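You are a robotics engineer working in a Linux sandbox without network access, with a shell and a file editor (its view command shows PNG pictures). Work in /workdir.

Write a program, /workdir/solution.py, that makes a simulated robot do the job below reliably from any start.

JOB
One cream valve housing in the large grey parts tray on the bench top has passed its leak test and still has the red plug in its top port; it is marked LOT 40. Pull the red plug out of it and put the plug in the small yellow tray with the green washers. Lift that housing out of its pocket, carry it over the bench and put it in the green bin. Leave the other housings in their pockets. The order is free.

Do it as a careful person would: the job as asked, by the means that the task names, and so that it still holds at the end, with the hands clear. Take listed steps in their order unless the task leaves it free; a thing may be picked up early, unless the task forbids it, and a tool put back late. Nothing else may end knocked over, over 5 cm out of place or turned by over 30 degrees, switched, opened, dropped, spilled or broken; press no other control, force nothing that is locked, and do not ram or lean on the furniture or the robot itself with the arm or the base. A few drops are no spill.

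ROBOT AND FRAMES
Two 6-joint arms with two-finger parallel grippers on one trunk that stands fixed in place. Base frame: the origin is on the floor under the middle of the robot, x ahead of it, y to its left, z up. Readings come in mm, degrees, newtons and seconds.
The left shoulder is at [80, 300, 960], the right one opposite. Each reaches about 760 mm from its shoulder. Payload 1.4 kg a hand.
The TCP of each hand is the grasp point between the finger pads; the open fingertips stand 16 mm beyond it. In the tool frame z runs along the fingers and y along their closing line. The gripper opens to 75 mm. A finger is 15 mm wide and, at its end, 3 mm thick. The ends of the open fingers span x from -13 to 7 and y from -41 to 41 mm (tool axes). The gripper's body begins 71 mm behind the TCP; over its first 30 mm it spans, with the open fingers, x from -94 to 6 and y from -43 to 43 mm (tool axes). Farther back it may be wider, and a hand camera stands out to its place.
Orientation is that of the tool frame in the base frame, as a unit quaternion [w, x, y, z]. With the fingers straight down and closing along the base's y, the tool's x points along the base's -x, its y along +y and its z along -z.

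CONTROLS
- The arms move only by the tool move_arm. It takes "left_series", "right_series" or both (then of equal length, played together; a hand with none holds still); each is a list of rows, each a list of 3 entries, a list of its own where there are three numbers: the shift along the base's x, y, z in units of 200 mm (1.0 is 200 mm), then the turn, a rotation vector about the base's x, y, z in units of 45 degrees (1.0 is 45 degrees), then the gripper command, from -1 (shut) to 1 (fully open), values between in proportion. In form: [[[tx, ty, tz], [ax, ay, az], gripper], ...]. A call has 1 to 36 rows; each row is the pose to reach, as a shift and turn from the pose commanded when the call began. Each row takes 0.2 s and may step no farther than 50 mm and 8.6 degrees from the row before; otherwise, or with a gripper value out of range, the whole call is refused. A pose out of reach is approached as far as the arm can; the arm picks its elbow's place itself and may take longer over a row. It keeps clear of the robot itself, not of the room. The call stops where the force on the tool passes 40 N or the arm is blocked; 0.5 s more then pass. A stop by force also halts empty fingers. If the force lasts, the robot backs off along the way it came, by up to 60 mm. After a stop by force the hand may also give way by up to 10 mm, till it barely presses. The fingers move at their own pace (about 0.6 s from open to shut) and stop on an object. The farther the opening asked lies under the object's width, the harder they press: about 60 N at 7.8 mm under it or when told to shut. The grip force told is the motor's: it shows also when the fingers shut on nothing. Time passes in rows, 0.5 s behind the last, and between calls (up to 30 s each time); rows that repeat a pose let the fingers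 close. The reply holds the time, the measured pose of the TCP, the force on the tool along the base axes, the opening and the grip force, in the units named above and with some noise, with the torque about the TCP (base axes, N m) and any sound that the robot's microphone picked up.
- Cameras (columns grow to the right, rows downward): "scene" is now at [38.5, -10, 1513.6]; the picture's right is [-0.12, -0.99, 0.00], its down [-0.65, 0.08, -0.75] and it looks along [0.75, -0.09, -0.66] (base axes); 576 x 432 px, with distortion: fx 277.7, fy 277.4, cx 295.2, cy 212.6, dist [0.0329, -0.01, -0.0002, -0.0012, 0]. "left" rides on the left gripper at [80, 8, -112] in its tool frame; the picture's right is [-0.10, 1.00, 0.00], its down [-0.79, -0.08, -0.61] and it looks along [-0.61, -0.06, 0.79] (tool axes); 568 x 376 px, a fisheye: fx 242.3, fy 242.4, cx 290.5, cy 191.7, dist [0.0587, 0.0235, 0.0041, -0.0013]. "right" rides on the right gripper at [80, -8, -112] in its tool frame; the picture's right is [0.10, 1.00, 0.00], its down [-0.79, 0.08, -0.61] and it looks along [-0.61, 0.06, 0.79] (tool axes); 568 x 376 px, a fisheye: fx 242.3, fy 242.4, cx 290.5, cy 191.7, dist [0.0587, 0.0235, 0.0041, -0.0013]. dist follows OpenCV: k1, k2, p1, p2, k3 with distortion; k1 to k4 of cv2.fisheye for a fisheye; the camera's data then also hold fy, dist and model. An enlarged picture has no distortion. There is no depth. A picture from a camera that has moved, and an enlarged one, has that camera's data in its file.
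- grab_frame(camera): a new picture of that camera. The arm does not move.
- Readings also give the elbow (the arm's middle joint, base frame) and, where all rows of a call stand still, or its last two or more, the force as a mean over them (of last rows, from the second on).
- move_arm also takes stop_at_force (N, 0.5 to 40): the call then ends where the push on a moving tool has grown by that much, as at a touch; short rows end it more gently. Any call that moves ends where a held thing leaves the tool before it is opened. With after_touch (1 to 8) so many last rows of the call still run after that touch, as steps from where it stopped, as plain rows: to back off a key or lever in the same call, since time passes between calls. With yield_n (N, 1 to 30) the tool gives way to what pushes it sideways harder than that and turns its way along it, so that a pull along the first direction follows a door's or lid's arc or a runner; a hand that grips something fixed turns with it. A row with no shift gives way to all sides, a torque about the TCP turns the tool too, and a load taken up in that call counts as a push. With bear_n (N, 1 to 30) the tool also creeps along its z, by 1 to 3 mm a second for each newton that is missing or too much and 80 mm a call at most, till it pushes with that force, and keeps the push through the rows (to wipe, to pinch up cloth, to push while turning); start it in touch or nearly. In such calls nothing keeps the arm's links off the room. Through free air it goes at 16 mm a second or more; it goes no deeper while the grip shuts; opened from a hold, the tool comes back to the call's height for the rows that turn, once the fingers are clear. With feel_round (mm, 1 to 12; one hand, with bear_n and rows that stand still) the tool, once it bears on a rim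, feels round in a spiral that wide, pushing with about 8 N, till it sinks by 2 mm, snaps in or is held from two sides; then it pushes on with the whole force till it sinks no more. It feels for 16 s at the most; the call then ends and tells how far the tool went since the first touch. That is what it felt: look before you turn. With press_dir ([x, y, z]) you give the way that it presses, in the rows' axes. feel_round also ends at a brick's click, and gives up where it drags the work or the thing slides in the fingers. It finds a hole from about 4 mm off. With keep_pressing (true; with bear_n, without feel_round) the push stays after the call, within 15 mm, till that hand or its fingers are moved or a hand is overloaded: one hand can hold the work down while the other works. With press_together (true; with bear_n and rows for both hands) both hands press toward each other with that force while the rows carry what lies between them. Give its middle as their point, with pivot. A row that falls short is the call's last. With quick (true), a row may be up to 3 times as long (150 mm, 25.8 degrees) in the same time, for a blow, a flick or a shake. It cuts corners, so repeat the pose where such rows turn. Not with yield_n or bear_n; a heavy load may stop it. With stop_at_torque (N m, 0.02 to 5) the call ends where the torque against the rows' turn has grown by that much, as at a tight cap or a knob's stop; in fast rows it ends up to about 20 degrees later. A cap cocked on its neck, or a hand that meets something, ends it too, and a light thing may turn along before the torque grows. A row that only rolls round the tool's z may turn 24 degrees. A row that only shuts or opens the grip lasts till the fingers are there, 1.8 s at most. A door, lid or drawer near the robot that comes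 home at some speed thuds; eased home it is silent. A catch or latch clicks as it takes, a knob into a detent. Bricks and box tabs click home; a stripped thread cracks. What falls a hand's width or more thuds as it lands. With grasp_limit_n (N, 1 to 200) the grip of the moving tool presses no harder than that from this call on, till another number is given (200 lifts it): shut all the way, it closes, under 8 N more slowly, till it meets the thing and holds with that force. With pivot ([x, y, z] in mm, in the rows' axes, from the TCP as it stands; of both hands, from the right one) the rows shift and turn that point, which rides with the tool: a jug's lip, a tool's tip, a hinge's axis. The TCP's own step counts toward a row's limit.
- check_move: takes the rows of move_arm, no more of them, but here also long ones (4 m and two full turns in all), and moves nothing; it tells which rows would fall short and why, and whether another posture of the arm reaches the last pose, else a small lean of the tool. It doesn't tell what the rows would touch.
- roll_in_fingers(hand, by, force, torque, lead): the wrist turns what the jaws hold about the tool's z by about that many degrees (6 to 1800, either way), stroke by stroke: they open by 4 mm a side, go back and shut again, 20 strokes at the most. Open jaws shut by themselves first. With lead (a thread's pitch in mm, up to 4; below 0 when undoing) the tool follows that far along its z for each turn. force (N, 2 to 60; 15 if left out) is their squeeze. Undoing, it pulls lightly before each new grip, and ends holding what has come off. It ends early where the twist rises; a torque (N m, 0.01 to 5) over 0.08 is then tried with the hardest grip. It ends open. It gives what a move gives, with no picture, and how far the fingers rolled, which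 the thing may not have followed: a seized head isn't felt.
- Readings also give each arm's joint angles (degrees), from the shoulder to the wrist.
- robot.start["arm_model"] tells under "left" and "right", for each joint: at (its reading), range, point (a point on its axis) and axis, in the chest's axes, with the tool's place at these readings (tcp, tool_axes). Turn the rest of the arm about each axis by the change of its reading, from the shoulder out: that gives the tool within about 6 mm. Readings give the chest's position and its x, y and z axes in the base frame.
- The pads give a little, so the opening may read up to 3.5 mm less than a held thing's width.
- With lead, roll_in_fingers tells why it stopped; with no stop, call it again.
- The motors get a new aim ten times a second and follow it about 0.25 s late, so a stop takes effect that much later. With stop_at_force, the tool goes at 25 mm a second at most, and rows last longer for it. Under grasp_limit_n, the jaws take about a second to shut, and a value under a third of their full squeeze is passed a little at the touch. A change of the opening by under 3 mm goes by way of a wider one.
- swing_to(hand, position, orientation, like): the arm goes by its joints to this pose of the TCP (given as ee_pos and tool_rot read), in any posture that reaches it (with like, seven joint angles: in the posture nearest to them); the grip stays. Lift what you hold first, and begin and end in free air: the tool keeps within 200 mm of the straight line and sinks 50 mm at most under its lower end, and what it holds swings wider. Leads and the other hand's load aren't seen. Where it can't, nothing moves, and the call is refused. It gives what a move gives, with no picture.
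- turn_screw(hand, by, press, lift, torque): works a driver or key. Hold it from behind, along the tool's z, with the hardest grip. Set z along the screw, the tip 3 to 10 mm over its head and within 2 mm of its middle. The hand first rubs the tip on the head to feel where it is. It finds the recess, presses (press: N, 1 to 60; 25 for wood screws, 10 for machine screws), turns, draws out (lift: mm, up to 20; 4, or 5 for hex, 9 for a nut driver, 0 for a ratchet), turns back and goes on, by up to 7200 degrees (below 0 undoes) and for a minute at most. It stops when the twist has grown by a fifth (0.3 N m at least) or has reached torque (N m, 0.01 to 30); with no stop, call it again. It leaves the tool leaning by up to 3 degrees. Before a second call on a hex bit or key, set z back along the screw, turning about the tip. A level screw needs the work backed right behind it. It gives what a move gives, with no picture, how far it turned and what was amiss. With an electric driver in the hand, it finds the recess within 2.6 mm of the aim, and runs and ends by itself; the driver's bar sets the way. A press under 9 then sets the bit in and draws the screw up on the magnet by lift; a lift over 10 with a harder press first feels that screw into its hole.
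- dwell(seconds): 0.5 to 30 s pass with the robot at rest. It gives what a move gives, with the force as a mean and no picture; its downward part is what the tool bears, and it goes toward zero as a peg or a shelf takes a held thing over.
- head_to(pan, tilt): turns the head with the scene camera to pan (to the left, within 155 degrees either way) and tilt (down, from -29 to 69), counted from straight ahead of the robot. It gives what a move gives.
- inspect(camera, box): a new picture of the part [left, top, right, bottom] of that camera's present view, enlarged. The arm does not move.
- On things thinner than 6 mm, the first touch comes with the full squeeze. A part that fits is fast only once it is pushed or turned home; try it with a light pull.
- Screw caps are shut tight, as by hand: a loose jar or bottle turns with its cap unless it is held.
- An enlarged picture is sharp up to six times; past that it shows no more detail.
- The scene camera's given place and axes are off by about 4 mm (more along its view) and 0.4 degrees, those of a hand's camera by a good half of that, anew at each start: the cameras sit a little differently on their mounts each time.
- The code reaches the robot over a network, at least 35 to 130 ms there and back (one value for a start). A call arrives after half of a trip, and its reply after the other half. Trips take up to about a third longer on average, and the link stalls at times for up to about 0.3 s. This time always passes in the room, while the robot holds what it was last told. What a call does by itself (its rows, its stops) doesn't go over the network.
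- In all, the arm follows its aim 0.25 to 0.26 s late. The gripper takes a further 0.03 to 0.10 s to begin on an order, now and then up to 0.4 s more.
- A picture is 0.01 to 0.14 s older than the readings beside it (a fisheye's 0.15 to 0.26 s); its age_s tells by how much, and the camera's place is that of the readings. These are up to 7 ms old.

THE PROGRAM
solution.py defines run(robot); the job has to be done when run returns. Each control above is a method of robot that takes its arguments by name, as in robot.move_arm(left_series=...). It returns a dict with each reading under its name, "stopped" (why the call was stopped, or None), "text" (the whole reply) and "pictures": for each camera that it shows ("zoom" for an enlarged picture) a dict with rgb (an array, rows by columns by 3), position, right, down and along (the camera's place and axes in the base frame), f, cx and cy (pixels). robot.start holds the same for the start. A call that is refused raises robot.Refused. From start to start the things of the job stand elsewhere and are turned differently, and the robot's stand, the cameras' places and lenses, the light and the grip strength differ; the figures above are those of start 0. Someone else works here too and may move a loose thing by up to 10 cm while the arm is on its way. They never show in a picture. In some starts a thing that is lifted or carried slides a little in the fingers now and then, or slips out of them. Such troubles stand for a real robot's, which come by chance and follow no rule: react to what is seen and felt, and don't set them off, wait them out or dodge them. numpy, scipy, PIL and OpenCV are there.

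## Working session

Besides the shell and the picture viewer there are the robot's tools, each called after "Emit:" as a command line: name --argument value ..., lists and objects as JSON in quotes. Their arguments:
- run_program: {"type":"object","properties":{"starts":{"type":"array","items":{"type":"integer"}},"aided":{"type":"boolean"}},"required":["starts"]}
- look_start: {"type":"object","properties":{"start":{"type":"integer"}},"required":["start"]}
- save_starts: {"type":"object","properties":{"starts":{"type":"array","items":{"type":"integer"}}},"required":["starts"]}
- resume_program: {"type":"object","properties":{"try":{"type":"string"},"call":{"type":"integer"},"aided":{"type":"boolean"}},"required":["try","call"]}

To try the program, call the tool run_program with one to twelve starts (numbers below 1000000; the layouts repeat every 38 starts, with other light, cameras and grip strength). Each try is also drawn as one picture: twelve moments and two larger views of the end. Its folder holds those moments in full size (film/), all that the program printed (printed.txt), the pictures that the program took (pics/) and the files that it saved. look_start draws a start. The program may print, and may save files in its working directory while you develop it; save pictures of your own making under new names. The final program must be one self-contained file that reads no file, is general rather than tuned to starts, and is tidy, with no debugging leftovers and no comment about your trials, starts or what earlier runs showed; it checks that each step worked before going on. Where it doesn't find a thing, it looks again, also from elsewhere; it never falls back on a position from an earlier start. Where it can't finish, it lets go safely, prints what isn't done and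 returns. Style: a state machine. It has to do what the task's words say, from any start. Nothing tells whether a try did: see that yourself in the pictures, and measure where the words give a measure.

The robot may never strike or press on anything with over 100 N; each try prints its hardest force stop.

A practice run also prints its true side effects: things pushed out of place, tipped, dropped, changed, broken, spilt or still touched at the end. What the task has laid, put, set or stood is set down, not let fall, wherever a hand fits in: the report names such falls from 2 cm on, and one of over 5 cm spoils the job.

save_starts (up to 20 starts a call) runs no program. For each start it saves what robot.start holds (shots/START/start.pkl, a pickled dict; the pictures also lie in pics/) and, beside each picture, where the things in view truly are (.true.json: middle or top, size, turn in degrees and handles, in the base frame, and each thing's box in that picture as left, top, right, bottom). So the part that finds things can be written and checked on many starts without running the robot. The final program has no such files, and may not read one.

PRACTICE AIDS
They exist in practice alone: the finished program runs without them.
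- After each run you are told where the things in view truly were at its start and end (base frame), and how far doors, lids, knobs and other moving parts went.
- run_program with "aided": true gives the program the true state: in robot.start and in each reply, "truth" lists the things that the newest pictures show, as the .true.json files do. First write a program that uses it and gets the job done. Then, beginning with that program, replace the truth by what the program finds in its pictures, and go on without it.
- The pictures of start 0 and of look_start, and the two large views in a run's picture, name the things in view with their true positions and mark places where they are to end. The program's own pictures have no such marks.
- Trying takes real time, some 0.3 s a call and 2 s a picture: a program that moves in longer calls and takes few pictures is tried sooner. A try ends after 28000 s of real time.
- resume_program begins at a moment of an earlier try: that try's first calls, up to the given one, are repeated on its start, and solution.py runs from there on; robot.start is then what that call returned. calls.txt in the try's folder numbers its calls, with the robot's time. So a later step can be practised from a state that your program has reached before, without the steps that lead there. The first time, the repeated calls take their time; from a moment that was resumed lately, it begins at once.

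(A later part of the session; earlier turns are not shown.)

Emit:
run_program --starts '[1038,1039,1040,1041,1042,1043,1044,1045,1046,1047,1048,1049]'

```text
start 1038: the program ran to its end; ended at 184 s after 171 calls; force stops 0; side effects: none; picture: runs/033_start1038/film.png
truly, at the start (base frame, mm): valve housing middle [476.0, 113.0, 960.0], turned 0.0 degrees; red port plug middle [471.0, 113.0, 993.0], turned 0.0 degrees; yellow small parts tray middle [572.0, -85.0, 912.0], turned 72.0 degrees; green parts bin middle [485.0, -327.0, 962.0], turned -155.0 degrees; valve housing middle [476.0, 323.0, 960.0], turned 0.0 degrees; valve housing middle [476.0, 428.0, 960.0], turned 0.0 degrees; parts tray middle [525.0, 270.0, 911.0], turned 90.0 degrees; top spares drawer middle [517.0, -413.0, 762.0], slid to 0.0 (shut 0.0, open 400.0); rubber stamp middle [650.0, -435.0, 939.0], turned -90.0 degrees; top tool drawer middle [517.0, 32.0, 762.0], slid to 0.0 (shut 0.0, open 400.0)
truly, at the end (base frame, mm): valve housing middle [502.0, -329.0, 955.0], turned 117.0 degrees; red port plug middle [569.0, -85.0, 920.0], turned -64.0 degrees; yellow small parts tray middle [572.0, -85.0, 912.0], turned 72.0 degrees; green parts bin middle [485.0, -327.0, 962.0], turned -155.0 degrees; valve housing middle [476.0, 428.0, 960.0], turned 0.0 degrees; valve housing middle [475.0, 323.0, 960.0], turned 0.0 degrees; parts tray middle [525.0, 270.0, 911.0], turned 90.0 degrees; top spares drawer middle [517.0, -413.0, 762.0], slid to 0.0 (shut 0.0, open 400.0)
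truly, parts that move: top spares drawer slides from 0 (shut) to 400 (open) mm: 0 at the start, 0 to 0 on the way, 0 at the end; top tool drawer slides from 0 (shut) to 400 (open) mm: 0 at the start, 0 to 0 on the way, 0 at the end; second tool drawer slides from 0 (shut) to 400 (open) mm: 0 at the start, 0 to 0 on the way, 0 at the end; parts scale tare button slides from 0 (shut) to 2 (open) mm: -0 at the start, -0 to -0 on the way, -0 at the end
Done: plug in the tray, housing in the bin

start 1039: the program ran to its end; ended at 155 s after 154 calls; force stops 0; side effects: none; picture: runs/033_start1039/film.png
truly, at the start (base frame, mm): valve housing middle [476.0, 213.0, 960.0], turned 0.0 degrees; red port plug middle [471.0, 213.0, 993.0], turned 0.0 degrees; yellow small parts tray middle [503.0, 19.0, 912.0], turned -172.0 degrees; green parts bin middle [494.0, -249.0, 962.0], turned -95.0 degrees; parts tray middle [525.0, 370.0, 911.0], turned 90.0 degrees; valve housing middle [476.0, 423.0, 960.0], turned 0.0 degrees; top spares drawer middle [517.0, -313.0, 762.0], slid to 0.0 (shut 0.0, open 400.0); fibre sealing washer middle [471.0, 38.0, 905.0], turned -172.0 degrees; top tool drawer middle [517.0, 132.0, 762.0], slid to 0.0 (shut 0.0, open 400.0); fibre sealing washer middle [506.0, 27.0, 905.0], turned -172.0 degrees; fibre sealing washer middle [476.0, -2.0, 908.0], turned -172.0 degrees; fibre sealing washer middle [531.0, 41.0, 908.0], turned -172.0 degrees; valve housing middle [476.0, 528.0, 960.0], turned 0.0 degrees; fibre sealing washer middle [536.0, 2.0, 905.0], turned -172.0 degrees; second spares drawer middle [511.0, -313.0, 589.0], slid to 0.0 (shut 0.0, open 400.0); second tool drawer middle [511.0, 132.0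, 589.0], slid to 0.0 (shut 0.0, open 400.0)
truly, at the end (base frame, mm): valve housing middle [507.0, -243.0, 955.0], turned 179.0 degrees; red port plug middle [504.0, 18.0, 920.0], turned -68.0 degrees; yellow small parts tray middle [503.0, 19.0, 912.0], turned -172.0 degrees; green parts bin middle [494.0, -249.0, 962.0], turned -95.0 degrees; valve housing middle [476.0, 528.0, 960.0], turned 0.0 degrees; valve housing middle [476.0, 423.0, 960.0], turned 0.0 degrees; parts tray middle [525.0, 370.0, 911.0], turned 90.0 degrees
truly, parts that move: top spares drawer slides from 0 (shut) to 400 (open) mm: 0 at the start, 0 to 0 on the way, 0 at the end; top tool drawer slides from 0 (shut) to 400 (open) mm: 0 at the start, 0 to 0 on the way, 0 at the end; second spares drawer slides from 0 (shut) to 400 (open) mm: 0 at the start, 0 to 0 on the way, 0 at the end; second tool drawer slides from 0 (shut) to 400 (open) mm: 0 at the start, 0 to 0 on the way, 0 at the end
Done: plug in the tray, housing in the bin

start 1040: the program ran to its end; ended at 170 s after 168 calls; force stops 0; side effects: none; picture: runs/033_start1040/film.png
truly, at the start (base frame, mm): valve housing middle [526.0, 113.0, 960.0], turned 0.0 degrees; red port plug middle [521.0, 113.0, 993.0], turned 0.0 degrees; yellow small parts tray middle [612.0, -36.0, 912.0], turned 164.0 degrees; green parts bin middle [500.0, -310.0, 962.0], turned -164.0 degrees; valve housing middle [526.0, 323.0, 960.0], turned 0.0 degrees; valve housing middle [526.0, 428.0, 960.0], turned 0.0 degrees; parts tray middle [575.0, 270.0, 911.0], turned 90.0 degrees; top spares drawer middle [567.0, -413.0, 762.0], slid to 0.0 (shut 0.0, open 400.0); top tool drawer middle [567.0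, 32.0, 762.0], slid to 0.0 (shut 0.0, open 400.0); second spares drawer middle [561.0, -413.0, 589.0], slid to 0.0 (shut 0.0, open 400.0); rubber stamp middle [700.0, -435.0, 939.0], turned -90.0 degrees; fibre sealing washer middle [590.0, -6.0, 905.0], turned 164.0 degrees; fibre sealing washer middle [579.0, -44.0, 908.0], turned 164.0 degrees
truly, at the end (base frame, mm): valve housing middle [509.0, -298.0, 955.0], turned -106.0 degrees; red port plug middle [614.0, -35.0, 920.0], turned -73.0 degrees; yellow small parts tray middle [612.0, -36.0, 912.0], turned 164.0 degrees; green parts bin middle [500.0, -310.0, 962.0], turned -164.0 degrees; valve housing middle [526.0, 428.0, 960.0], turned 0.0 degrees; valve housing middle [526.0, 323.0, 960.0], turned 0.0 degrees; parts tray middle [575.0, 270.0, 911.0], turned 90.0 degrees
truly, parts that move: top spares drawer slides from 0 (shut) to 400 (open) mm: 0 at the start, 0 to 0 on the way, 0 at the end; top tool drawer slides from 0 (shut) to 400 (open) mm: 0 at the start, 0 to 0 on the way, 0 at the end; second spares drawer slides from 0 (shut) to 400 (open) mm: 0 at the start, 0 to 0 on the way, 0 at the end; second tool drawer slides from 0 (shut) to 400 (open) mm: 0 at the start, 0 to 0 on the way, 0 at the end; parts scale tare button slides from 0 (shut) to 2 (open) mm: -0 at the start, -0 to -0 on the way, -0 at the end
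Done: plug in the tray, housing in the bin

start 1041: the program ran to its end; ended at 173 s after 164 calls; force stops 0; side effects: none; picture: runs/033_start1041/film.png
truly, at the start (base frame, mm): valve housing middle [526.0, 163.0, 960.0], turned 0.0 degrees; red port plug middle [521.0, 163.0, 993.0], turned 0.0 degrees; yellow small parts tray middle [539.0, -1.0, 912.0], turned -125.0 degrees; green parts bin middle [501.0, -247.0, 962.0], turned 134.0 degrees; valve housing middle [526.0, 373.0, 960.0], turned 0.0 degrees; parts tray middle [575.0, 320.0, 911.0], turned 90.0 degrees; valve housing middle [526.0, 478.0, 960.0], turned 0.0 degrees; top spares drawer middle [567.0, -363.0, 762.0], slid to 0.0 (shut 0.0, open 400.0); fibre sealing washer middle [542.0, 35.0, 908.0], turned -125.0 degrees; top tool drawer middle [567.0, 82.0, 762.0], slid to 0.0 (shut 0.0, open 400.0); fibre sealing washer middle [504.0, -12.0, 905.0], turned -125.0 degrees; fibre sealing washer middle [535.0, 7.0, 905.0], turned -125.0 degrees; fibre sealing washer middle [573.0, 11.0, 905.0], turned -125.0 degrees; second spares drawer middle [561.0, -363.0, 589.0], slid to 0.0 (shut 0.0, open 400.0); fibre sealing washer middle [536.0, -35.0, 908.0], turned -125.0 degrees; rubber stamp middle [700.0, -385.0, 939.0], turned -90.0 degrees
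truly, at the end (base frame, mm): valve housing middle [520.0, -240.0, 956.0], turned -136.0 degrees; red port plug middle [537.0, -11.0, 919.0], turned -48.0 degrees; yellow small parts tray middle [539.0, -1.0, 912.0], turned -125.0 degrees; green parts bin middle [501.0, -247.0, 962.0], turned 134.0 degrees; valve housing middle [526.0, 478.0, 960.0], turned 0.0 degrees; valve housing middle [526.0, 373.0, 960.0], turned 0.0 degrees; parts tray middle [575.0, 320.0, 911.0], turned 90.0 degrees
truly, parts that move: top spares drawer slides from 0 (shut) to 400 (open) mm: 0 at the start, 0 to 0 on the way, 0 at the end; top tool drawer slides from 0 (shut) to 400 (open) mm: 0 at the start, 0 to 0 on the way, 0 at the end; second spares drawer slides from 0 (shut) to 400 (open) mm: 0 at the start, 0 to 0 on the way, 0 at the end; second tool drawer slides from 0 (shut) to 400 (open) mm: 0 at the start, 0 to 0 on the way, 0 at the end; parts scale tare button slides from 0 (shut) to 2 (open) mm: -0 at the start, -0 to -0 on the way, -0 at the end
Done: plug in the tray, housing in the bin

start 1042: the program ran to its end; ended at 217 s after 202 calls; force stops 0; side effects: none; picture: runs/033_start1042/film.png
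truly, at the start (base frame, mm): valve housing middle [526.0, 213.0, 960.0], turned 0.0 degrees; red port plug middle [521.0, 213.0, 993.0], turned 0.0 degrees; yellow small parts tray middle [490.0, 65.0, 912.0], turned -3.0 degrees; green parts bin middle [518.0, -211.0, 962.0], turned 10.0 degrees; valve housing middle [526.0, 423.0, 960.0], turned 0.0 degrees; fibre sealing washer middle [461.0, 87.0, 905.0], turned -3.0 degrees; parts tray middle [575.0, 370.0, 911.0], turned 90.0 degrees; top spares drawer middle [567.0, -313.0, 762.0], slid to 0.0 (shut 0.0, open 400.0); fibre sealing washer middle [455.0, 47.0, 905.0], turned -3.0 degrees; fibre sealing washer middle [458.0, 49.0, 908.0], turned -3.0 degrees; fibre sealing washer middle [486.0, 57.0, 905.0], turned -3.0 degrees; fibre sealing washer middle [521.0, 80.0, 908.0], turned -3.0 degrees; valve housing middle [526.0, 528.0, 960.0], turned 0.0 degrees; top tool drawer middle [567.0, 132.0, 762.0], slid to 0.0 (shut 0.0, open 400.0); fibre sealing washer middle [518.0, 41.0, 905.0], turned -3.0 degrees; second spares drawer middle [561.0, -313.0, 589.0], slid to 0.0 (shut 0.0, open 400.0)
truly, at the end (base frame, mm): valve housing middle [557.0, -193.0, 956.0], turned -79.0 degrees; red port plug middle [484.0, 56.0, 919.0], turned -55.0 degrees; yellow small parts tray middle [490.0, 65.0, 912.0], turned -3.0 degrees; green parts bin middle [518.0, -211.0, 962.0], turned 10.0 degrees; valve housing middle [526.0, 528.0, 960.0], turned 0.0 degrees; valve housing middle [525.0, 423.0, 960.0], turned 0.0 degrees; parts tray middle [574.0, 370.0, 911.0], turned 90.0 degrees
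truly, parts that move: top spares drawer slides from 0 (shut) to 400 (open) mm: 0 at the start, 0 to 0 on the way, 0 at the end; top tool drawer slides from 0 (shut) to 400 (open) mm: 0 at the start, 0 to 0 on the way, 0 at the end; second spares drawer slides from 0 (shut) to 400 (open) mm: 0 at the start, 0 to 0 on the way, 0 at the end; second tool drawer slides from 0 (shut) to 400 (open) mm: 0 at the start, 0 to 0 on the way, 0 at the end; parts scale tare button slides from 0 (shut) to 2 (open) mm: -0 at the start, -0 to -0 on the way, -0 at the end
pull_plug: the right camera does not find the housing
survey: the housing slipped out of the left hand
Done: plug in the tray, housing in the bin

start 1043: the program ran to its end; ended at 160 s after 156 calls; force stops 0; side effects: none; picture: runs/033_start1043/film.png
truly, at the start (base frame, mm): valve housing middle [476.0, 163.0, 960.0], turned 0.0 degrees; red port plug middle [471.0, 163.0, 993.0], turned 0.0 degrees; yellow small parts tray middle [456.0, -32.0, 912.0], turned 74.0 degrees; green parts bin middle [428.0, -243.0, 962.0], turned 9.0 degrees; valve housing middle [476.0, 373.0, 960.0], turned 0.0 degrees; parts tray middle [525.0, 320.0, 911.0], turned 90.0 degrees; valve housing middle [476.0, 478.0, 960.0], turned 0.0 degrees; fibre sealing washer middle [447.0, 5.0, 905.0], turned 74.0 degrees; fibre sealing washer middle [448.0, 1.0, 908.0], turned 74.0 degrees; fibre sealing washer middle [486.0, -10.0, 905.0], turned 74.0 degrees; fibre sealing washer middle [463.0, -38.0, 905.0], turned 74.0 degrees; fibre sealing washer middle [428.0, -55.0, 905.0], turned 74.0 degrees; top spares drawer middle [517.0, -363.0, 762.0], slid to 0.0 (shut 0.0, open 400.0); top tool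 drawer middle [517.0, 82.0, 762.0], slid to 0.0 (shut 0.0, open 400.0); fibre sealing washer middle [465.0, -67.0, 908.0], turned 74.0 degrees; rubber stamp middle [650.0, -385.0, 939.0], turned -90.0 degrees
truly, at the end (base frame, mm): valve housing middle [444.0, -235.0, 955.0], turned -106.0 degrees; red port plug middle [459.0, -19.0, 919.0], turned -73.0 degrees; yellow small parts tray middle [456.0, -32.0, 912.0], turned 74.0 degrees; green parts bin middle [428.0, -243.0, 962.0], turned 9.0 degrees; valve housing middle [476.0, 478.0, 960.0], turned 0.0 degrees; valve housing middle [476.0, 373.0, 960.0], turned 0.0 degrees; parts tray middle [525.0, 320.0, 911.0], turned 90.0 degrees; rubber stamp middle [650.0, -385.0, 939.0], turned -90.0 degrees
truly, parts that move: top spares drawer slides from 0 (shut) to 400 (open) mm: 0 at the start, 0 to 0 on the way, 0 at the end; top tool drawer slides from 0 (shut) to 400 (open) mm: 0 at the start, 0 to 0 on the way, 0 at the end; second tool drawer slides from 0 (shut) to 400 (open) mm: 0 at the start, 0 to 0 on the way, 0 at the end; parts scale tare button slides from 0 (shut) to 2 (open) mm: -0 at the start, -0 to -0 on the way, -0 at the end
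Done: plug in the tray, housing in the bin

start 1044: the program ran to its end; ended at 245 s after 238 calls; force stops 0; side effects: none; picture: runs/033_start1044/film.png
truly, at the start (base frame, mm): valve housing middle [526.0, 163.0, 960.0], turned 0.0 degrees; red port plug middle [521.0, 163.0, 993.0], turned 0.0 degrees; yellow small parts tray middle [579.0, -4.0, 912.0], turned 142.0 degrees; green parts bin middle [533.0, -230.0, 962.0], turned -100.0 degrees; valve housing middle [526.0, 373.0, 960.0], turned 0.0 degrees; parts tray middle [575.0, 320.0, 911.0], turned 90.0 degrees; valve housing middle [526.0, 478.0, 960.0], turned 0.0 degrees; top spares drawer middle [567.0, -363.0, 762.0], slid to 0.0 (shut 0.0, open 400.0); fibre sealing washer middle [545.0, 1.0, 908.0], turned 142.0 degrees; fibre sealing washer middle [590.0, -39.0, 905.0], turned 142.0 degrees; top tool drawer middle [567.0, 82.0, 762.0], slid to 0.0 (shut 0.0, open 400.0); fibre sealing washer middle [587.0, 0.0, 905.0], turned 142.0 degrees; fibre sealing washer middle [570.0, 32.0, 905.0], turned 142.0 degrees; fibre sealing washer middle [615.0, -9.0, 908.0], turned 142.0 degrees; second spares drawer middle [561.0, -363.0, 589.0], slid to 0.0 (shut 0.0, open 400.0); rubber stamp middle [700.0, -385.0, 939.0], turned -90.0 degrees
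truly, at the end (base frame, mm): valve housing middle [568.0, -222.0, 956.0], turned 174.0 degrees; red port plug middle [568.0, -7.0, 919.0], turned -104.0 degrees; yellow small parts tray middle [579.0, -4.0, 912.0], turned 142.0 degrees; green parts bin middle [533.0, -230.0, 962.0], turned -100.0 degrees; valve housing middle [526.0, 477.0, 960.0], turned 0.0 degrees; valve housing middle [526.0, 373.0, 960.0], turned 0.0 degrees; parts tray middle [575.0, 320.0, 911.0], turned 90.0 degrees
truly, parts that move: top spares drawer slides from 0 (shut) to 400 (open) mm: 0 at the start, 0 to 0 on the way, 0 at the end; top tool drawer slides from 0 (shut) to 400 (open) mm: 0 at the start, 0 to 0 on the way, 0 at the end; second spares drawer slides from 0 (shut) to 400 (open) mm: 0 at the start, 0 to 0 on the way, 0 at the end; parts scale tare button slides from 0 (shut) to 2 (open) mm: -0 at the start, -0 to -0 on the way, -0 at the end; second tool drawer slides from 0 (shut) to 400 (open) mm: 0 at the start, 0 to 0 on the way, 0 at the end
pull_plug: the right hand cannot reach its goal
pull_plug: the right hand missed its hold on the housing
Done: plug in the tray, housing in the bin

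start 1045: the program ran to its end; ended at 161 s after 159 calls; force stops 0; side effects: none; picture: runs/033_start1045/film.png
truly, at the start (base frame, mm): valve housing middle [526.0, 163.0, 960.0], turned 0.0 degrees; red port plug middle [521.0, 163.0, 993.0], turned 0.0 degrees; yellow small parts tray middle [485.0, -51.0, 912.0], turned 25.0 degrees; green parts bin middle [506.0, -313.0, 962.0], turned 72.0 degrees; valve housing middle [526.0, 373.0, 960.0], turned 0.0 degrees; valve housing middle [526.0, 478.0, 960.0], turned 0.0 degrees; parts tray middle [575.0, 320.0, 911.0], turned 90.0 degrees; fibre sealing washer middle [449.0, -45.0, 905.0], turned 25.0 degrees; fibre sealing washer middle [505.0, -23.0, 908.0], turned 25.0 degrees; fibre sealing washer middle [485.0, -60.0, 905.0], turned 25.0 degrees; fibre sealing washer middle [465.0, -81.0, 908.0], turned 25.0 degrees; fibre sealing washer middle [463.0, -84.0, 905.0], turned 25.0 degrees; top tool drawer middle [567.0, 82.0, 762.0], slid to 0.0 (shut 0.0, open 400.0); top spares drawer middle [567.0, -363.0, 762.0], slid to 0.0 (shut 0.0, open 400.0); fibre sealing washer middle [521.0, -59.0, 905.0], turned 25.0 degrees
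truly, at the end (base frame, mm): valve housing middle [527.0, -310.0, 955.0], turned 164.0 degrees; red port plug middle [480.0, -62.0, 921.0], turned -45.0 degrees; yellow small parts tray middle [485.0, -51.0, 912.0], turned 25.0 degrees; green parts bin middle [506.0, -313.0, 962.0], turned 72.0 degrees; valve housing middle [526.0, 478.0, 960.0], turned 0.0 degrees; valve housing middle [525.0, 373.0, 960.0], turned 0.0 degrees; parts tray middle [574.0, 320.0, 911.0], turned 90.0 degrees
truly, parts that move: top tool drawer slides from 0 (shut) to 400 (open) mm: 0 at the start, 0 to 0 on the way, 0 at the end; top spares drawer slides from 0 (shut) to 400 (open) mm: 0 at the start, 0 to 0 on the way, 0 at the end; second tool drawer slides from 0 (shut) to 400 (open) mm: 0 at the start, 0 to 0 on the way, 0 at the end; parts scale tare button slides from 0 (shut) to 2 (open) mm: -0 at the start, -0 to -0 on the way, -0 at the end
Done: plug in the tray, housing in the bin

start 1046: the program ran to its end; ended at 157 s after 150 calls; force stops 0; side effects: none; picture: runs/033_start1046/film.png
truly, at the start (base frame, mm): valve housing middle [576.0, 163.0, 960.0], turned 0.0 degrees; red port plug middle [571.0, 163.0, 993.0], turned 0.0 degrees; yellow small parts tray middle [522.0, -31.0, 912.0], turned -54.0 degrees; green parts bin middle [575.0, -323.0, 962.0], turned -122.0 degrees; valve housing middle [576.0, 373.0, 960.0], turned 0.0 degrees; parts tray middle [625.0, 320.0, 911.0], turned 90.0 degrees; valve housing middle [576.0, 478.0, 960.0], turned 0.0 degrees; fibre sealing washer middle [520.0, -68.0, 905.0], turned -54.0 degrees; fibre sealing washer middle [489.0, -16.0, 908.0], turned -54.0 degrees; fibre sealing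 washer middle [513.0, -32.0, 905.0], turned -54.0 degrees; fibre sealing washer middle [522.0, 6.0, 905.0], turned -54.0 degrees; fibre sealing washer middle [553.0, -45.0, 908.0], turned -54.0 degrees; fibre sealing washer middle [557.0, -47.0, 905.0], turned -54.0 degrees; top tool drawer middle [617.0, 82.0, 762.0], slid to 0.0 (shut 0.0, open 400.0); top spares drawer middle [617.0, -363.0, 762.0], slid to 0.0 (shut 0.0, open 400.0); second tool drawer middle [611.0, 82.0, 589.0], slid to 0.0 (shut 0.0, open 400.0)
truly, at the end (base frame, mm): valve housing middle [598.0, -313.0, 955.0], turned 162.0 degrees; red port plug middle [513.0, -27.0, 920.0], turned -96.0 degrees; yellow small parts tray middle [522.0, -31.0, 912.0], turned -54.0 degrees; green parts bin middle [575.0, -323.0, 962.0], turned -122.0 degrees; valve housing middle [576.0, 478.0, 960.0], turned 0.0 degrees; valve housing middle [575.0, 373.0, 960.0], turned 0.0 degrees; parts tray middle [625.0, 320.0, 911.0], turned 90.0 degrees
truly, parts that move: top tool drawer slides from 0 (shut) to 400 (open) mm: 0 at the start, 0 to 0 on the way, 0 at the end; top spares drawer slides from 0 (shut) to 400 (open) mm: 0 at the start, 0 to 0 on the way, 0 at the end; second tool drawer slides from 0 (shut) to 400 (open) mm: 0 at the start, 0 to 0 on the way, 0 at the end; second spares drawer slides from 0 (shut) to 400 (open) mm: 0 at the start, 0 to 0 on the way, 0 at the end; parts scale tare button slides from 0 (shut) to 2 (open) mm: -0 at the start, -0 to -0 on the way, -0 at the end
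Done: plug in the tray, housing in the bin

start 1047: the program ran to its end; ended at 170 s after 166 calls; force stops 0; side effects: none; picture: runs/033_start1047/film.png
truly, at the start (base frame, mm): valve housing middle [476.0, 113.0, 960.0], turned 0.0 degrees; red port plug middle [471.0, 113.0, 993.0], turned 0.0 degrees; yellow small parts tray middle [530.0, -68.0, 912.0], turned -102.0 degrees; green parts bin middle [516.0, -364.0, 962.0], turned -167.0 degrees; valve housing middle [476.0, 323.0, 960.0], turned 0.0 degrees; parts tray middle [525.0, 270.0, 911.0], turned 90.0 degrees; fibre sealing washer middle [502.0, -92.0, 905.0], turned -102.0 degrees; valve housing middle [476.0, 428.0, 960.0], turned 0.0 degrees; fibre sealing washer middle [541.0, -101.0, 908.0], turned -102.0 degrees; fibre sealing washer middle [523.0, -62.0, 905.0], turned -102.0 degrees; top spares drawer middle [517.0, -413.0, 762.0], slid to 0.0 (shut 0.0, open 400.0); fibre sealing washer middle [519.0, -34.0, 908.0], turned -102.0 degrees; fibre sealing washer middle [557.0, -43.0, 905.0], turned -102.0 degrees; top tool drawer middle [517.0, 32.0, 762.0], slid to 0.0 (shut 0.0, open 400.0); parts scale tare button middle [689.0, -280.0, 919.0], slid to -0.0 (shut 0.0, open 2.0); second spares drawer middle [511.0, -413.0, 589.0], slid to 0.0 (shut 0.0, open 400.0)
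truly, at the end (base frame, mm): valve housing middle [515.0, -365.0, 956.0], turned 80.0 degrees; red port plug middle [529.0, -70.0, 920.0], turned -42.0 degrees; yellow small parts tray middle [530.0, -68.0, 912.0], turned -102.0 degrees; green parts bin middle [516.0, -364.0, 962.0], turned -167.0 degrees; valve housing middle [476.0, 428.0, 960.0], turned 0.0 degrees; valve housing middle [476.0, 323.0, 960.0], turned 0.0 degrees; parts tray middle [525.0, 270.0, 911.0], turned 90.0 degrees; top spares drawer middle [517.0, -413.0, 762.0], slid to 0.0 (shut 0.0, open 400.0)
truly, parts that move: top spares drawer slides from 0 (shut) to 400 (open) mm: 0 at the start, 0 to 0 on the way, 0 at the end; top tool drawer slides from 0 (shut) to 400 (open) mm: 0 at the start, 0 to 0 on the way, 0 at the end; parts scale tare button slides from 0 (shut) to 2 (open) mm: -0 at the start, -0 to -0 on the way, -0 at the end; second spares drawer slides from 0 (shut) to 400 (open) mm: 0 at the start, 0 to 0 on the way, 0 at the end; second tool drawer slides from 0 (shut) to 400 (open) mm: 0 at the start, 0 to 0 on the way, 0 at the end
Done: plug in the tray, housing in the bin

start 1048: the program ran to its end; ended at 167 s after 150 calls; force stops 0; side effects: none; picture: runs/033_start1048/film.png
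truly, at the start (base frame, mm): valve housing middle [526.0, 213.0, 960.0], turned 0.0 degrees; red port plug middle [521.0, 213.0, 993.0], turned 0.0 degrees; yellow small parts tray middle [521.0, 14.0, 912.0], turned -172.0 degrees; green parts bin middle [505.0, -199.0, 962.0], turned 168.0 degrees; valve housing middle [526.0, 423.0, 960.0], turned 0.0 degrees; parts tray middle [575.0, 370.0, 911.0], turned 90.0 degrees; top spares drawer middle [567.0, -313.0, 762.0], slid to 0.0 (shut 0.0, open 400.0); fibre sealing washer middle [489.0, 33.0, 905.0], turned -172.0 degrees; valve housing middle [526.0, 528.0, 960.0], turned 0.0 degrees; top tool drawer middle [567.0, 132.0, 762.0], slid to 0.0 (shut 0.0, open 400.0); fibre sealing washer middle [524.0, 22.0, 905.0], turned -172.0 degrees; fibre sealing washer middle [549.0, 36.0, 908.0], turned -172.0 degrees; fibre sealing washer middle [493.0, -7.0, 908.0], turned -172.0 degrees; fibre sealing washer middle [491.0, -9.0, 905.0], turned -172.0 degrees; fibre sealing washer middle [553.0, -3.0, 905.0], turned -172.0 degrees; second spares drawer middle [561.0, -313.0, 589.0], slid to 0.0 (shut 0.0, open 400.0)
truly, at the end (base frame, mm): valve housing middle [512.0, -194.0, 955.0], turned -97.0 degrees; red port plug middle [523.0, 19.0, 920.0], turned -75.0 degrees; yellow small parts tray middle [521.0, 14.0, 912.0], turned -172.0 degrees; green parts bin middle [505.0, -199.0, 962.0], turned 168.0 degrees; valve housing middle [526.0, 528.0, 960.0], turned 0.0 degrees; valve housing middle [526.0, 423.0, 960.0], turned 0.0 degrees; parts tray middle [575.0, 370.0, 911.0], turned 90.0 degrees
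truly, parts that move: top spares drawer slides from 0 (shut) to 400 (open) mm: 0 at the start, 0 to 0 on the way, 0 at the end; top tool drawer slides from 0 (shut) to 400 (open) mm: 0 at the start, 0 to 0 on the way, 0 at the end; second spares drawer slides from 0 (shut) to 400 (open) mm: 0 at the start, 0 to 0 on the way, 0 at the end; second tool drawer slides from 0 (shut) to 400 (open) mm: 0 at the start, 0 to 0 on the way, 0 at the end; parts scale tare button slides from 0 (shut) to 2 (open) mm: -0 at the start, -0 to -0 on the way, -0 at the end
Done: plug in the tray, housing in the bin

start 1049: the program ran to its end; ended at 235 s after 231 calls; force stops 0; side effects: none; picture: runs/033_start1049/film.png
truly, at the start (base frame, mm): valve housing middle [576.0, 163.0, 960.0], turned 0.0 degrees; red port plug middle [571.0, 163.0, 993.0], turned 0.0 degrees; yellow small parts tray middle [607.0, -89.0, 912.0], turned -123.0 degrees; green parts bin middle [580.0, -312.0, 962.0], turned 5.0 degrees; valve housing middle [576.0, 373.0, 960.0], turned 0.0 degrees; parts tray middle [625.0, 320.0, 911.0], turned 90.0 degrees; valve housing middle [576.0, 478.0, 960.0], turned 0.0 degrees; top tool drawer middle [617.0, 82.0, 762.0], slid to 0.0 (shut 0.0, open 400.0); fibre sealing washer middle [572.0, -101.0, 905.0], turned -123.0 degrees; top spares drawer middle [617.0, -363.0, 762.0], slid to 0.0 (shut 0.0, open 400.0); fibre sealing washer middle [605.0, -123.0, 908.0], turned -123.0 degrees; fibre sealing washer middle [602.0, -81.0, 905.0], turned -123.0 degrees; fibre sealing washer middle [609.0, -53.0, 908.0], turned -123.0 degrees; fibre sealing washer middle [641.0, -75.0, 905.0], turned -123.0 degrees; second tool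 drawer middle [611.0, 82.0, 589.0], slid to 0.0 (shut 0.0, open 400.0); second spares drawer middle [611.0, -363.0, 589.0], slid to 0.0 (shut 0.0, open 400.0)
truly, at the end (base frame, mm): valve housing middle [621.0, -318.0, 955.0], turned 97.0 degrees; red port plug middle [609.0, -87.0, 920.0], turned -82.0 degrees; yellow small parts tray middle [607.0, -89.0, 912.0], turned -123.0 degrees; green parts bin middle [577.0, -311.0, 962.0], turned 6.0 degrees; valve housing middle [576.0, 478.0, 960.0], turned 0.0 degrees; valve housing middle [575.0, 373.0, 960.0], turned 0.0 degrees; parts tray middle [625.0, 320.0, 911.0], turned 90.0 degrees
truly, parts that move: top tool drawer slides from 0 (shut) to 400 (open) mm: 0 at the start, 0 to 0 on the way, 0 at the end; top spares drawer slides from 0 (shut) to 400 (open) mm: 0 at the start, 0 to 0 on the way, 0 at the end; second tool drawer slides from 0 (shut) to 400 (open) mm: 0 at the start, 0 to 0 on the way, 0 at the end; second spares drawer slides from 0 (shut) to 400 (open) mm: 0 at the start, 0 to 0 on the way, 0 at the end; parts scale tare button slides from 0 (shut) to 2 (open) mm: -0 at the start, -0 to -0 on the way, -0 at the end
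stow_housing: the right hand cannot reach its goal
Done: plug in the tray, housing in the bin
```

```bash
cd /workdir && cat dev/brief.sh && cat dev/trace.py && dev/brief.sh 033 200
```

```text
#!/bin/bash
# compact view of a run: ./dev/brief.sh 021
for d in /workdir/runs/$1_start*; do echo "== $(basename $d)"; grep -E "SETBACK|MOVED|FAIL|held|meet|descent|lowered|pick |loose|grip .* 0 |TEXT" $d/trace.txt | grep -v "heard: pop" | sed -E 's/^ *([0-9]+) +[0-9.]+ +/\1 /; s/ \[[0-9,-]+\]\[[0-9,-]+\]$//' | cut -c1-${2:-70} | tr '\n' '|'; echo; done


# ---- DEV TRACE (not part of the final program)
import pickle as _pk, time as _tm
np.set_printoptions(precision=1, suppress=True, linewidth=200)
_LOG = open('trace.txt', 'w')
_S = {'t': 0, 'n': 0, 'job': None, 'looks': []}
def _say(*a):
    print(f"{_S['n']:3d} {_S['t']:6.1f}", *a, file=_LOG, flush=True)
def _p(T):
    R = Rotation.from_matrix(T[:3, :3]).as_euler('ZYX', degrees=True)
    return f'{place(T).round().astype(int).tolist()}{R.round().astype(int).tolist()}'.replace(' ', '')
def _wrap(cls, name, after=None, before=None):
    f = getattr(cls, name) if isinstance(cls, type) else cls[name]
    def g(*a, **k):
        if before: before(*a, **k)
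        t = _tm.process_time()
        try: r = f(*a, **k)
        except Setback as e:
            if not hasattr(e, 'said'): e.said = 1; _say('SETBACK in', name, e)
            raise
        _S['dt'] = _tm.process_time() - t
        if after: after(r, *a, **k)
        return r
    if isinstance(cls, type): setattr(cls, name, g)
    else: cls[name] = g
def _pre(self, control, **k): _S['n'] += 1
def _call(r, self, control, **k):
    _S['t'] = self.readings['time']
    ex = [l for l in r.get('text', '').split('\n') if l and not l.startswith(('time', 'left_', 'right_', 'chest', 'head', 'left joints', 'right joints'))]
    if ex and control not in ('grab_frame', 'inspect'): _say('   TEXT', ex)
    if 'truth' in r and control in ('grab_frame', 'inspect'): _S['truth'] = r['truth']
    for x in r.get('truth', []):
        if x['name'] in ('yellow small parts tray', 'green parts bin', 'parts tray'):
            old = _S.setdefault(x['name'], x)
            if norm(np.subtract(old['centre'], x['centre'])) > 2 or abs(old['yaw'] - x['yaw']) > 2:
                _say('   MOVED', x['name'], old['centre'], old['yaw'], '->', x['centre'], x['yaw']); _S[x['name']] = x
_wrap(Rig, 'call', _call, _pre)
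def _view(v, self, name, picture): v.rgb, v.picture, v.n, v.name, v.white = picture['rgb'], picture, _S['n'], name, self.whites[name]
_wrap(Rig, 'view', _view)
_fit = fit
def fit(*a):
    s = _fit(*a); _S.setdefault('fits', []).append(s); return s
def _locate(r, view, thing, guesses, *a, **k):
    fits = _S.pop('fits', []); b = max(fits, key=lambda s: s.quality) if fits else None
    if r is not None: b = [s for s in fits if s.pose is r][0]
    g = np.reshape(guesses, (-1, 4, 4))[0]
    names = {'housing': 'valve housing', 'plug': 'red port plug', 'tray': 'yellow small parts tray', 'bin': 'green parts bin'}
    tr = [x for x in _S.get('truth', []) if x['name'] == names[thing.name] and b and norm(np.array(x['centre']) - place(b.pose)) < 110]
    _say('  see', view.name, thing.name, 'OK' if r is not None else 'FAIL', b and _p(b.pose), [float(round(s.quality, 2)) for s in fits[:4]], b and float(round(b.quality, 2)), 'd', b and step_between(g, b.pose).round().astype(int).tolist(), *[(x['centre'], x['yaw'], x['tilt']) for x in tr[:1]])
    if b:
        im = view.rgb.copy()
        for part in thing.parts:
            P, N, d, w, vis = measure(view, thing, part, b.pose, 2)
            for u, ww, vv in zip(view.project(apply(b.pose, P)), w, vis):
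                cv2.circle(im, tuple(int(q) for q in np.clip(np.round(u), -999, 9999)), 1, (255, 0, 255) if ww > .3 else (0, 255, 255) if not vv else (0, 0, 255), -1)
        cv2.putText(im, f'{view.n} {thing.name} {b.quality:.2f}', (5, 20), 0, .7, (255, 255, 0), 2)
        _pk.dump(dict(picture=view.picture, white=view.white, hidden=view.maps['hidden'] > .5, name=thing.name, parts=len(thing.parts), pocket=thing is POCKETED_HOUSING, pose=b.pose, q=b.quality, guesses=guesses, args=(a, k), cam=view.name, truth=tr[:1]), open(f'fit_{view.n:03d}.pkl', 'wb'))
        cv2.imwrite(f'fit_{view.n:03d}.jpg', im[:, :, ::-1])
_wrap(globals(), 'locate', _locate)
_wrap(globals(), 'plan_descent', lambda r, h, *a: _say('  descent', round(float(r[1]), 1), r[0] is not None and _p(r[0][-1] @ h.held)))
_wrap(Rig, 'grip', lambda r, self, hand, o: _say('  grip', hand.side, round(o), hand.width, _p(hand.pose)))
_wrap(Rig, 'travel', lambda r, self, hand, goal, *a: _say('  travel', hand.side, _p(goal), step_between(goal, hand.pose).round().astype(int).tolist()))
def _settle(r, self, hand, goal, tol, **k):
    if tol < 3: _say('  settle', hand.side, step_between(goal, hand.pose), 'room', round(float(hand.room(goal))))
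_wrap(Rig, 'settle', _settle)
_wrap(Job, 'check_hold', lambda r, self, hand: _say('  held', hand.side, _p(inverse(hand.held)), hand.width))
for _n in 'begin survey pick_housing pick_plug pull_plug stow_plug hand_over stow_housing recover put_down give_up report'.split():
    _wrap(Job, _n, before=lambda self, *a, _n=_n: _say('STATE', _n))
_wrap(Rig, 'lower', lambda r, self, hand, d: _say('  lowered', round(_S['z'] - place(hand.pose)[2], 1), 'of', d), lambda self, hand, d: _S.update(z=place(hand.pose)[2]))
_wrap(Job, 'plan_pick', lambda r, *a: _say('  pick', r.hand.side, round(float(r.quality), 1), _p(r.stations[-1]), r.grasp.opening))
_wrap(Job, 'meet', lambda r, *a: _say('  meet', r.hand.side, round(float(r.quality), 1), _p(r.grasp.pose)))
_wrap(Bench, 'spot_stowed', lambda r, self, v, c: _say('  stowed?', c.content, r))
_wrap(Bench, 'spot_loose', lambda r, self, v, t, n: _say('  loose?', t.name, r and _p(self.poses[t.name])))
== 033_start1038
11 pick left 9.0 [-54,0,17][180,68,180] 75|28 grip left 0 37.3|31 held left [-58,-3,26][179,68,178] 37.5|33 held left [-59,-3,26][178,68,177] 37.5|34 meet right 35.7|54 grip right 0 3.2|67 held right [-2,-9,15][-91,62,179] 3.0|68 descent 20.7|71 held right [-1,-12,12][-93,74,176] 3.0|73 descent 18.3|90 lowered 9.3 of 8|103 see left housing FAIL [412,186,1013][-19,3,1] [0.35, 0.47, 0.39, 0.45] 0.48 d [-16, 5, -8, 0, 1, -1]|105 see left housing FAIL [412,186,1013][-19,3,1] [0.36, 0.46, 0.41, 0.45] 0.47 d [-16, 5, -9, 0, 2, -1]|107 held left [-53,-6,27][154,61,154] 36.7|108 meet right 45.8|128 grip right 0 26.8|133 held right [61,-1,35][0,31,-180] 26.8|133 descent 19.7|137 held right [65,-2,41][0,33,-180] 26.6|139 descent 21.7|158 lowered 6.2 of 24|
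== 033_start1039
11 pick left 9.0 [-54,0,17][180,68,180] 75|21 grip left 0 37.4|24 held left [-56,0,19][180,68,-180] 37.4|26 held left [-56,0,19][180,68,-180] 37.4|27 meet right 36.4|51 grip right 0 2.8|63 held right [2,-11,15][-91,62,179] 2.8|64 descent 21.3|67 held right [2,-14,11][-95,73,175] 2.8|69 descent 20.6|85 lowered 9.9 of 8|98 held left [-56,0,19][180,68,-179] 37.7|99 meet right 45.2|112 grip right 0 26.9|117 held right [63,3,38][0,30,-180] 26.8|117 descent 20.6|120 held right [63,4,38][1,29,-179] 26.8|122 descent 22.2|141 lowered 3.0 of 24|
== 033_start1040
11 pick left 9.0 [-54,0,17][180,68,180] 75|32 grip left 0 37.8|35 held left [-57,1,16][179,68,179] 37.7|37 held left [-57,1,17][178,68,178] 37.7|38 meet right 39.7|61 grip right 0 2.9|74 held right [4,-14,16][-90,62,179] 2.9|74 descent 21.2|77 held right [3,-15,12][-95,74,175] 2.9|79 descent 21.7|96 lowered 7.6 of 8|109 held left [-57,1,16][178,68,178] 37.8|110 meet right 44.7|123 grip right 0 31.2|128 held right [60,5,35][0,29,-180] 31.2|128 descent 16.4|131 held right [60,4,35][1,29,-179] 31.2|133 descent 17.1|155 lowered 24.3 of 24|
== 033_start1041
11 pick left 9.0 [-54,0,17][180,68,180] 75|25 grip left 0 38.1|28 held left [-58,1,14][179,67,179] 38.1|30 held left [-57,1,14][178,67,178] 38.1|31 meet right 36.3|59 grip right 0 3.0|69 held right [2,-17,17][-92,61,178] 3.0|69 descent 24.6|72 held right [2,-15,12][-96,73,174] 3.0|74 descent 21.3|96 lowered 9.6 of 8|109 held left [-57,1,15][176,67,177] 37.7|110 meet right 44.4|122 grip right 0 26.8|127 held right [58,-2,36][0,30,-180] 26.8|127 descent 20.5|130 held right [59,-1,36][0,31,180] 26.8|132 descent 22.5|151 lowered 5.3 of 24|
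== 033_start1042
11 pick left 9.0 [-54,0,17][180,68,180] 75|25 grip left 0 37.7|28 held left [-55,-1,36][179,67,179] 29.0|30 held left [-55,-1,36][179,67,178] 29.0|31 meet right 30.0|35 see right housing FAIL [505,224,1053][-59,15,38] [0.21, 0.23, 0.2, 0.24] 0.24 d [-21, 6, -25, 2, 0, 3]|37 see right housing FAIL [541,237,1038][-54,23,42] [0.14, 0.09, 0.26, 0.22] 0.28 d [16, 19, -40, 10, 2, 7]|37 SETBACK in pull_plug the right camera does not find the housing|38 SETBACK in call the housing slipped out of the left hand|48 loose? housing|48 pick left 1.8 [-65,-8,25][-29,-7,-123] 64|68 grip left 0 35.4|71 held left [-68,-12,27][-25,-11,-121] 35.4|73 held left [-68,-13,28][-25,-10,-121] 35.4|75 meet right 35.3|88 grip right 0 3.1|101 held right [0,-11,14][-90,62,179] 2.8|101 descent 19.5|104 held right [0,-15,10][-93,73,177] 2.8|106 descent 19.6|121 lowered 7.2 of 8|134 held left [-71,-4,25][-25,-13,-119] 34.6|135 meet right 44.8|154 grip right 0 26.8|159 held right [64,-1,35][0,30,-180] 26.8|159 descent 17.2|162 held right [65,-1,38][0,28,180] 26.8|164 descent 18.5|189 lowered 18.1 of 24|
== 033_start1043
11 pick left 9.0 [-54,0,17][180,68,180] 75|24 grip left 0 37.7|27 held left [-56,-1,19][-180,68,180] 37.7|29 held left [-56,-1,19][179,69,179] 37.7|30 meet right 38.0|49 grip right 0 2.8|61 held right [0,-12,15][-91,62,179] 2.8|62 descent 21.5|65 held right [0,-15,12][-93,74,176] 2.8|67 descent 20.8|84 lowered 6.6 of 8|97 held left [-56,-3,18][178,69,179] 37.4|98 meet right 44.9|108 grip right 0 31.3|113 held right [61,0,35][-1,30,180] 31.3|113 descent 17.2|116 held right [62,0,39][-1,29,180] 31.3|118 descent 19.3|143 lowered 19.3 of 24|
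== 033_start1044
11 pick left 9.0 [-54,0,17][180,68,180] 75|24 grip left 0 37.4|27 held left [-62,0,16][177,67,178] 37.4|29 held left [-57,0,15][177,67,178] 37.4|30 meet right 36.0|44 SETBACK in settle the right hand cannot reach its goal|53 held left [-57,0,15][176,67,178] 37.4|54 meet right 35.6|98 grip right 0 0.0|99 SETBACK in pull_plug the right hand missed its hold on the housing|110 held left [-51,0,16][175,68,177] 37.3|111 meet right 31.7|131 grip right 0 2.8|141 held right [-1,-11,15][-91,62,179] 2.8|141 descent 18.5|144 held right [-2,-11,15][-89,62,-179] 2.8|146 descent 20.5|160 lowered 9.8 of 8|173 held left [-51,1,18][176,67,179] 37.3|174 meet right 44.3|191 grip right 0 30.9|196 held right [60,-3,39][0,29,-180] 30.9|196 descent 19.4|199 held right [57,-3,39][0,40,179] 30.9|201 descent 19.5|225 lowered 12.7 of 24|
== 033_start1045
11 pick left 9.0 [-54,0,17][180,68,180] 75|31 grip left 0 37.4|34 held left [-55,1,19][179,68,179] 37.4|36 held left [-56,1,19][179,68,178] 37.4|38 meet right 34.2|63 grip right 0 3.1|71 held right [2,-14,16][-92,62,178] 3.1|72 descent 22.8|75 held right [2,-13,12][-96,74,174] 3.0|77 descent 20.6|90 lowered 6.6 of 8|103 held left [-55,1,19][179,68,178] 37.7|104 meet right 45.6|118 grip right 0 26.8|123 held right [64,1,36][-1,29,179] 26.8|123 descent 20.6|126 held right [63,3,37][0,28,180] 26.8|128 descent 23.1|146 lowered 7.9 of 24|
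== 033_start1046
11 pick left 9.0 [-54,0,17][180,68,180] 75|22 grip left 0 37.0|25 held left [-55,-3,18][179,68,179] 37.0|27 held left [-55,-3,18][179,68,180] 37.0|28 meet right 35.1|44 grip right 0 2.9|54 held right [0,-11,17][-91,50,179] 2.9|54 descent 21.4|57 held right [0,-8,15][-90,50,180] 2.9|59 descent 19.5|73 lowered 6.6 of 8|86 held left [-55,-3,19][178,68,179] 37.0|87 meet right 45.4|104 grip right 0 31.3|109 held right [60,0,37][0,30,180] 31.3|109 descent 17.1|112 held right [60,1,35][1,29,-180] 31.3|114 descent 19.5|137 lowered 2.2 of 24|
== 033_start1047
11 pick left 9.0 [-54,0,17][180,68,180] 75|22 grip left 0 37.3|25 held left [-56,-1,18][178,68,179] 37.3|27 held left [-56,-1,17][177,68,178] 37.3|28 meet right 38.3|49 grip right 0 2.8|58 held right [-1,-11,16][-90,63,180] 2.9|59 descent 22.4|62 held right [0,-3,15][-92,63,178] 2.9|64 descent 19.1|85 lowered 9.3 of 8|98 held left [-55,0,18][176,68,177] 37.3|99 meet right 45.5|124 grip right 0 48.2|129 held right [61,-1,25][1,31,-179] 48.2|129 descent 16.0|132 held right [64,-1,20][1,44,-179] 48.2|134 descent 15.2|153 lowered 23.2 of 24|
== 033_start1048
11 pick left 9.0 [-54,0,17][180,68,180] 75|22 grip left 0 37.4|25 held left [-56,1,17][178,68,179] 37.4|27 held left [-56,1,17][177,68,178] 37.4|28 meet right 38.2|48 grip right 0 3.0|57 held right [2,-12,15][-92,62,178] 2.7|57 descent 21.1|60 held right [2,-14,11][-95,73,175] 2.7|62 descent 19.8|76 lowered 6.4 of 8|89 held left [-56,1,17][178,68,177] 37.4|90 meet right 44.5|106 grip right 0 31.1|111 held right [59,2,35][0,31,-180] 31.1|111 descent 20.5|114 held right [58,3,36][1,29,-179] 31.1|116 descent 22.3|137 lowered 0.9 of 24|
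== 033_start1049
11 pick left 7.5 [-54,0,17][180,68,180] 75|28 grip left 0 37.5|31 held left [-55,-1,20][180,70,-179] 37.5|33 held left [-55,-1,20][180,70,-179] 37.5|34 meet right 37.4|38 see right housing FAIL [517,39,1034][-38,-3,21] [0.36, 0.36, 0.29, 0.28] 0.5 d [-9, -12, -47, 2, -1, 1]|72 grip right 0 3.0|84 held right [0,-15,15][-90,63,180] 2.9|85 descent 20.0|88 held right [0,-16,11][-94,74,176] 2.9|90 descent 21.6|105 lowered 8.9 of 8|118 held left [-54,-1,20][178,70,180] 37.6|119 meet right 45.7|138 grip right 0 26.9|143 held right [62,2,36][0,30,-180] 26.6|143 descent 14.9|146 held right [61,1,35][0,30,-180] 26.6|148 descent 15.9|160 SETBACK in settle the right hand cannot reach its goal|180 see left bin FAIL [579,-324,918][2,-1,-1] [0.7, 0.52, 0.35, 0.1] 0.72 d [-16, 12, 18, -1, -1, 2]|184 descent 14.3|187 held right [69,0,48][2,26,-180] 26.6|189 descent 16.8|218 lowered 22.5 of 24|
```

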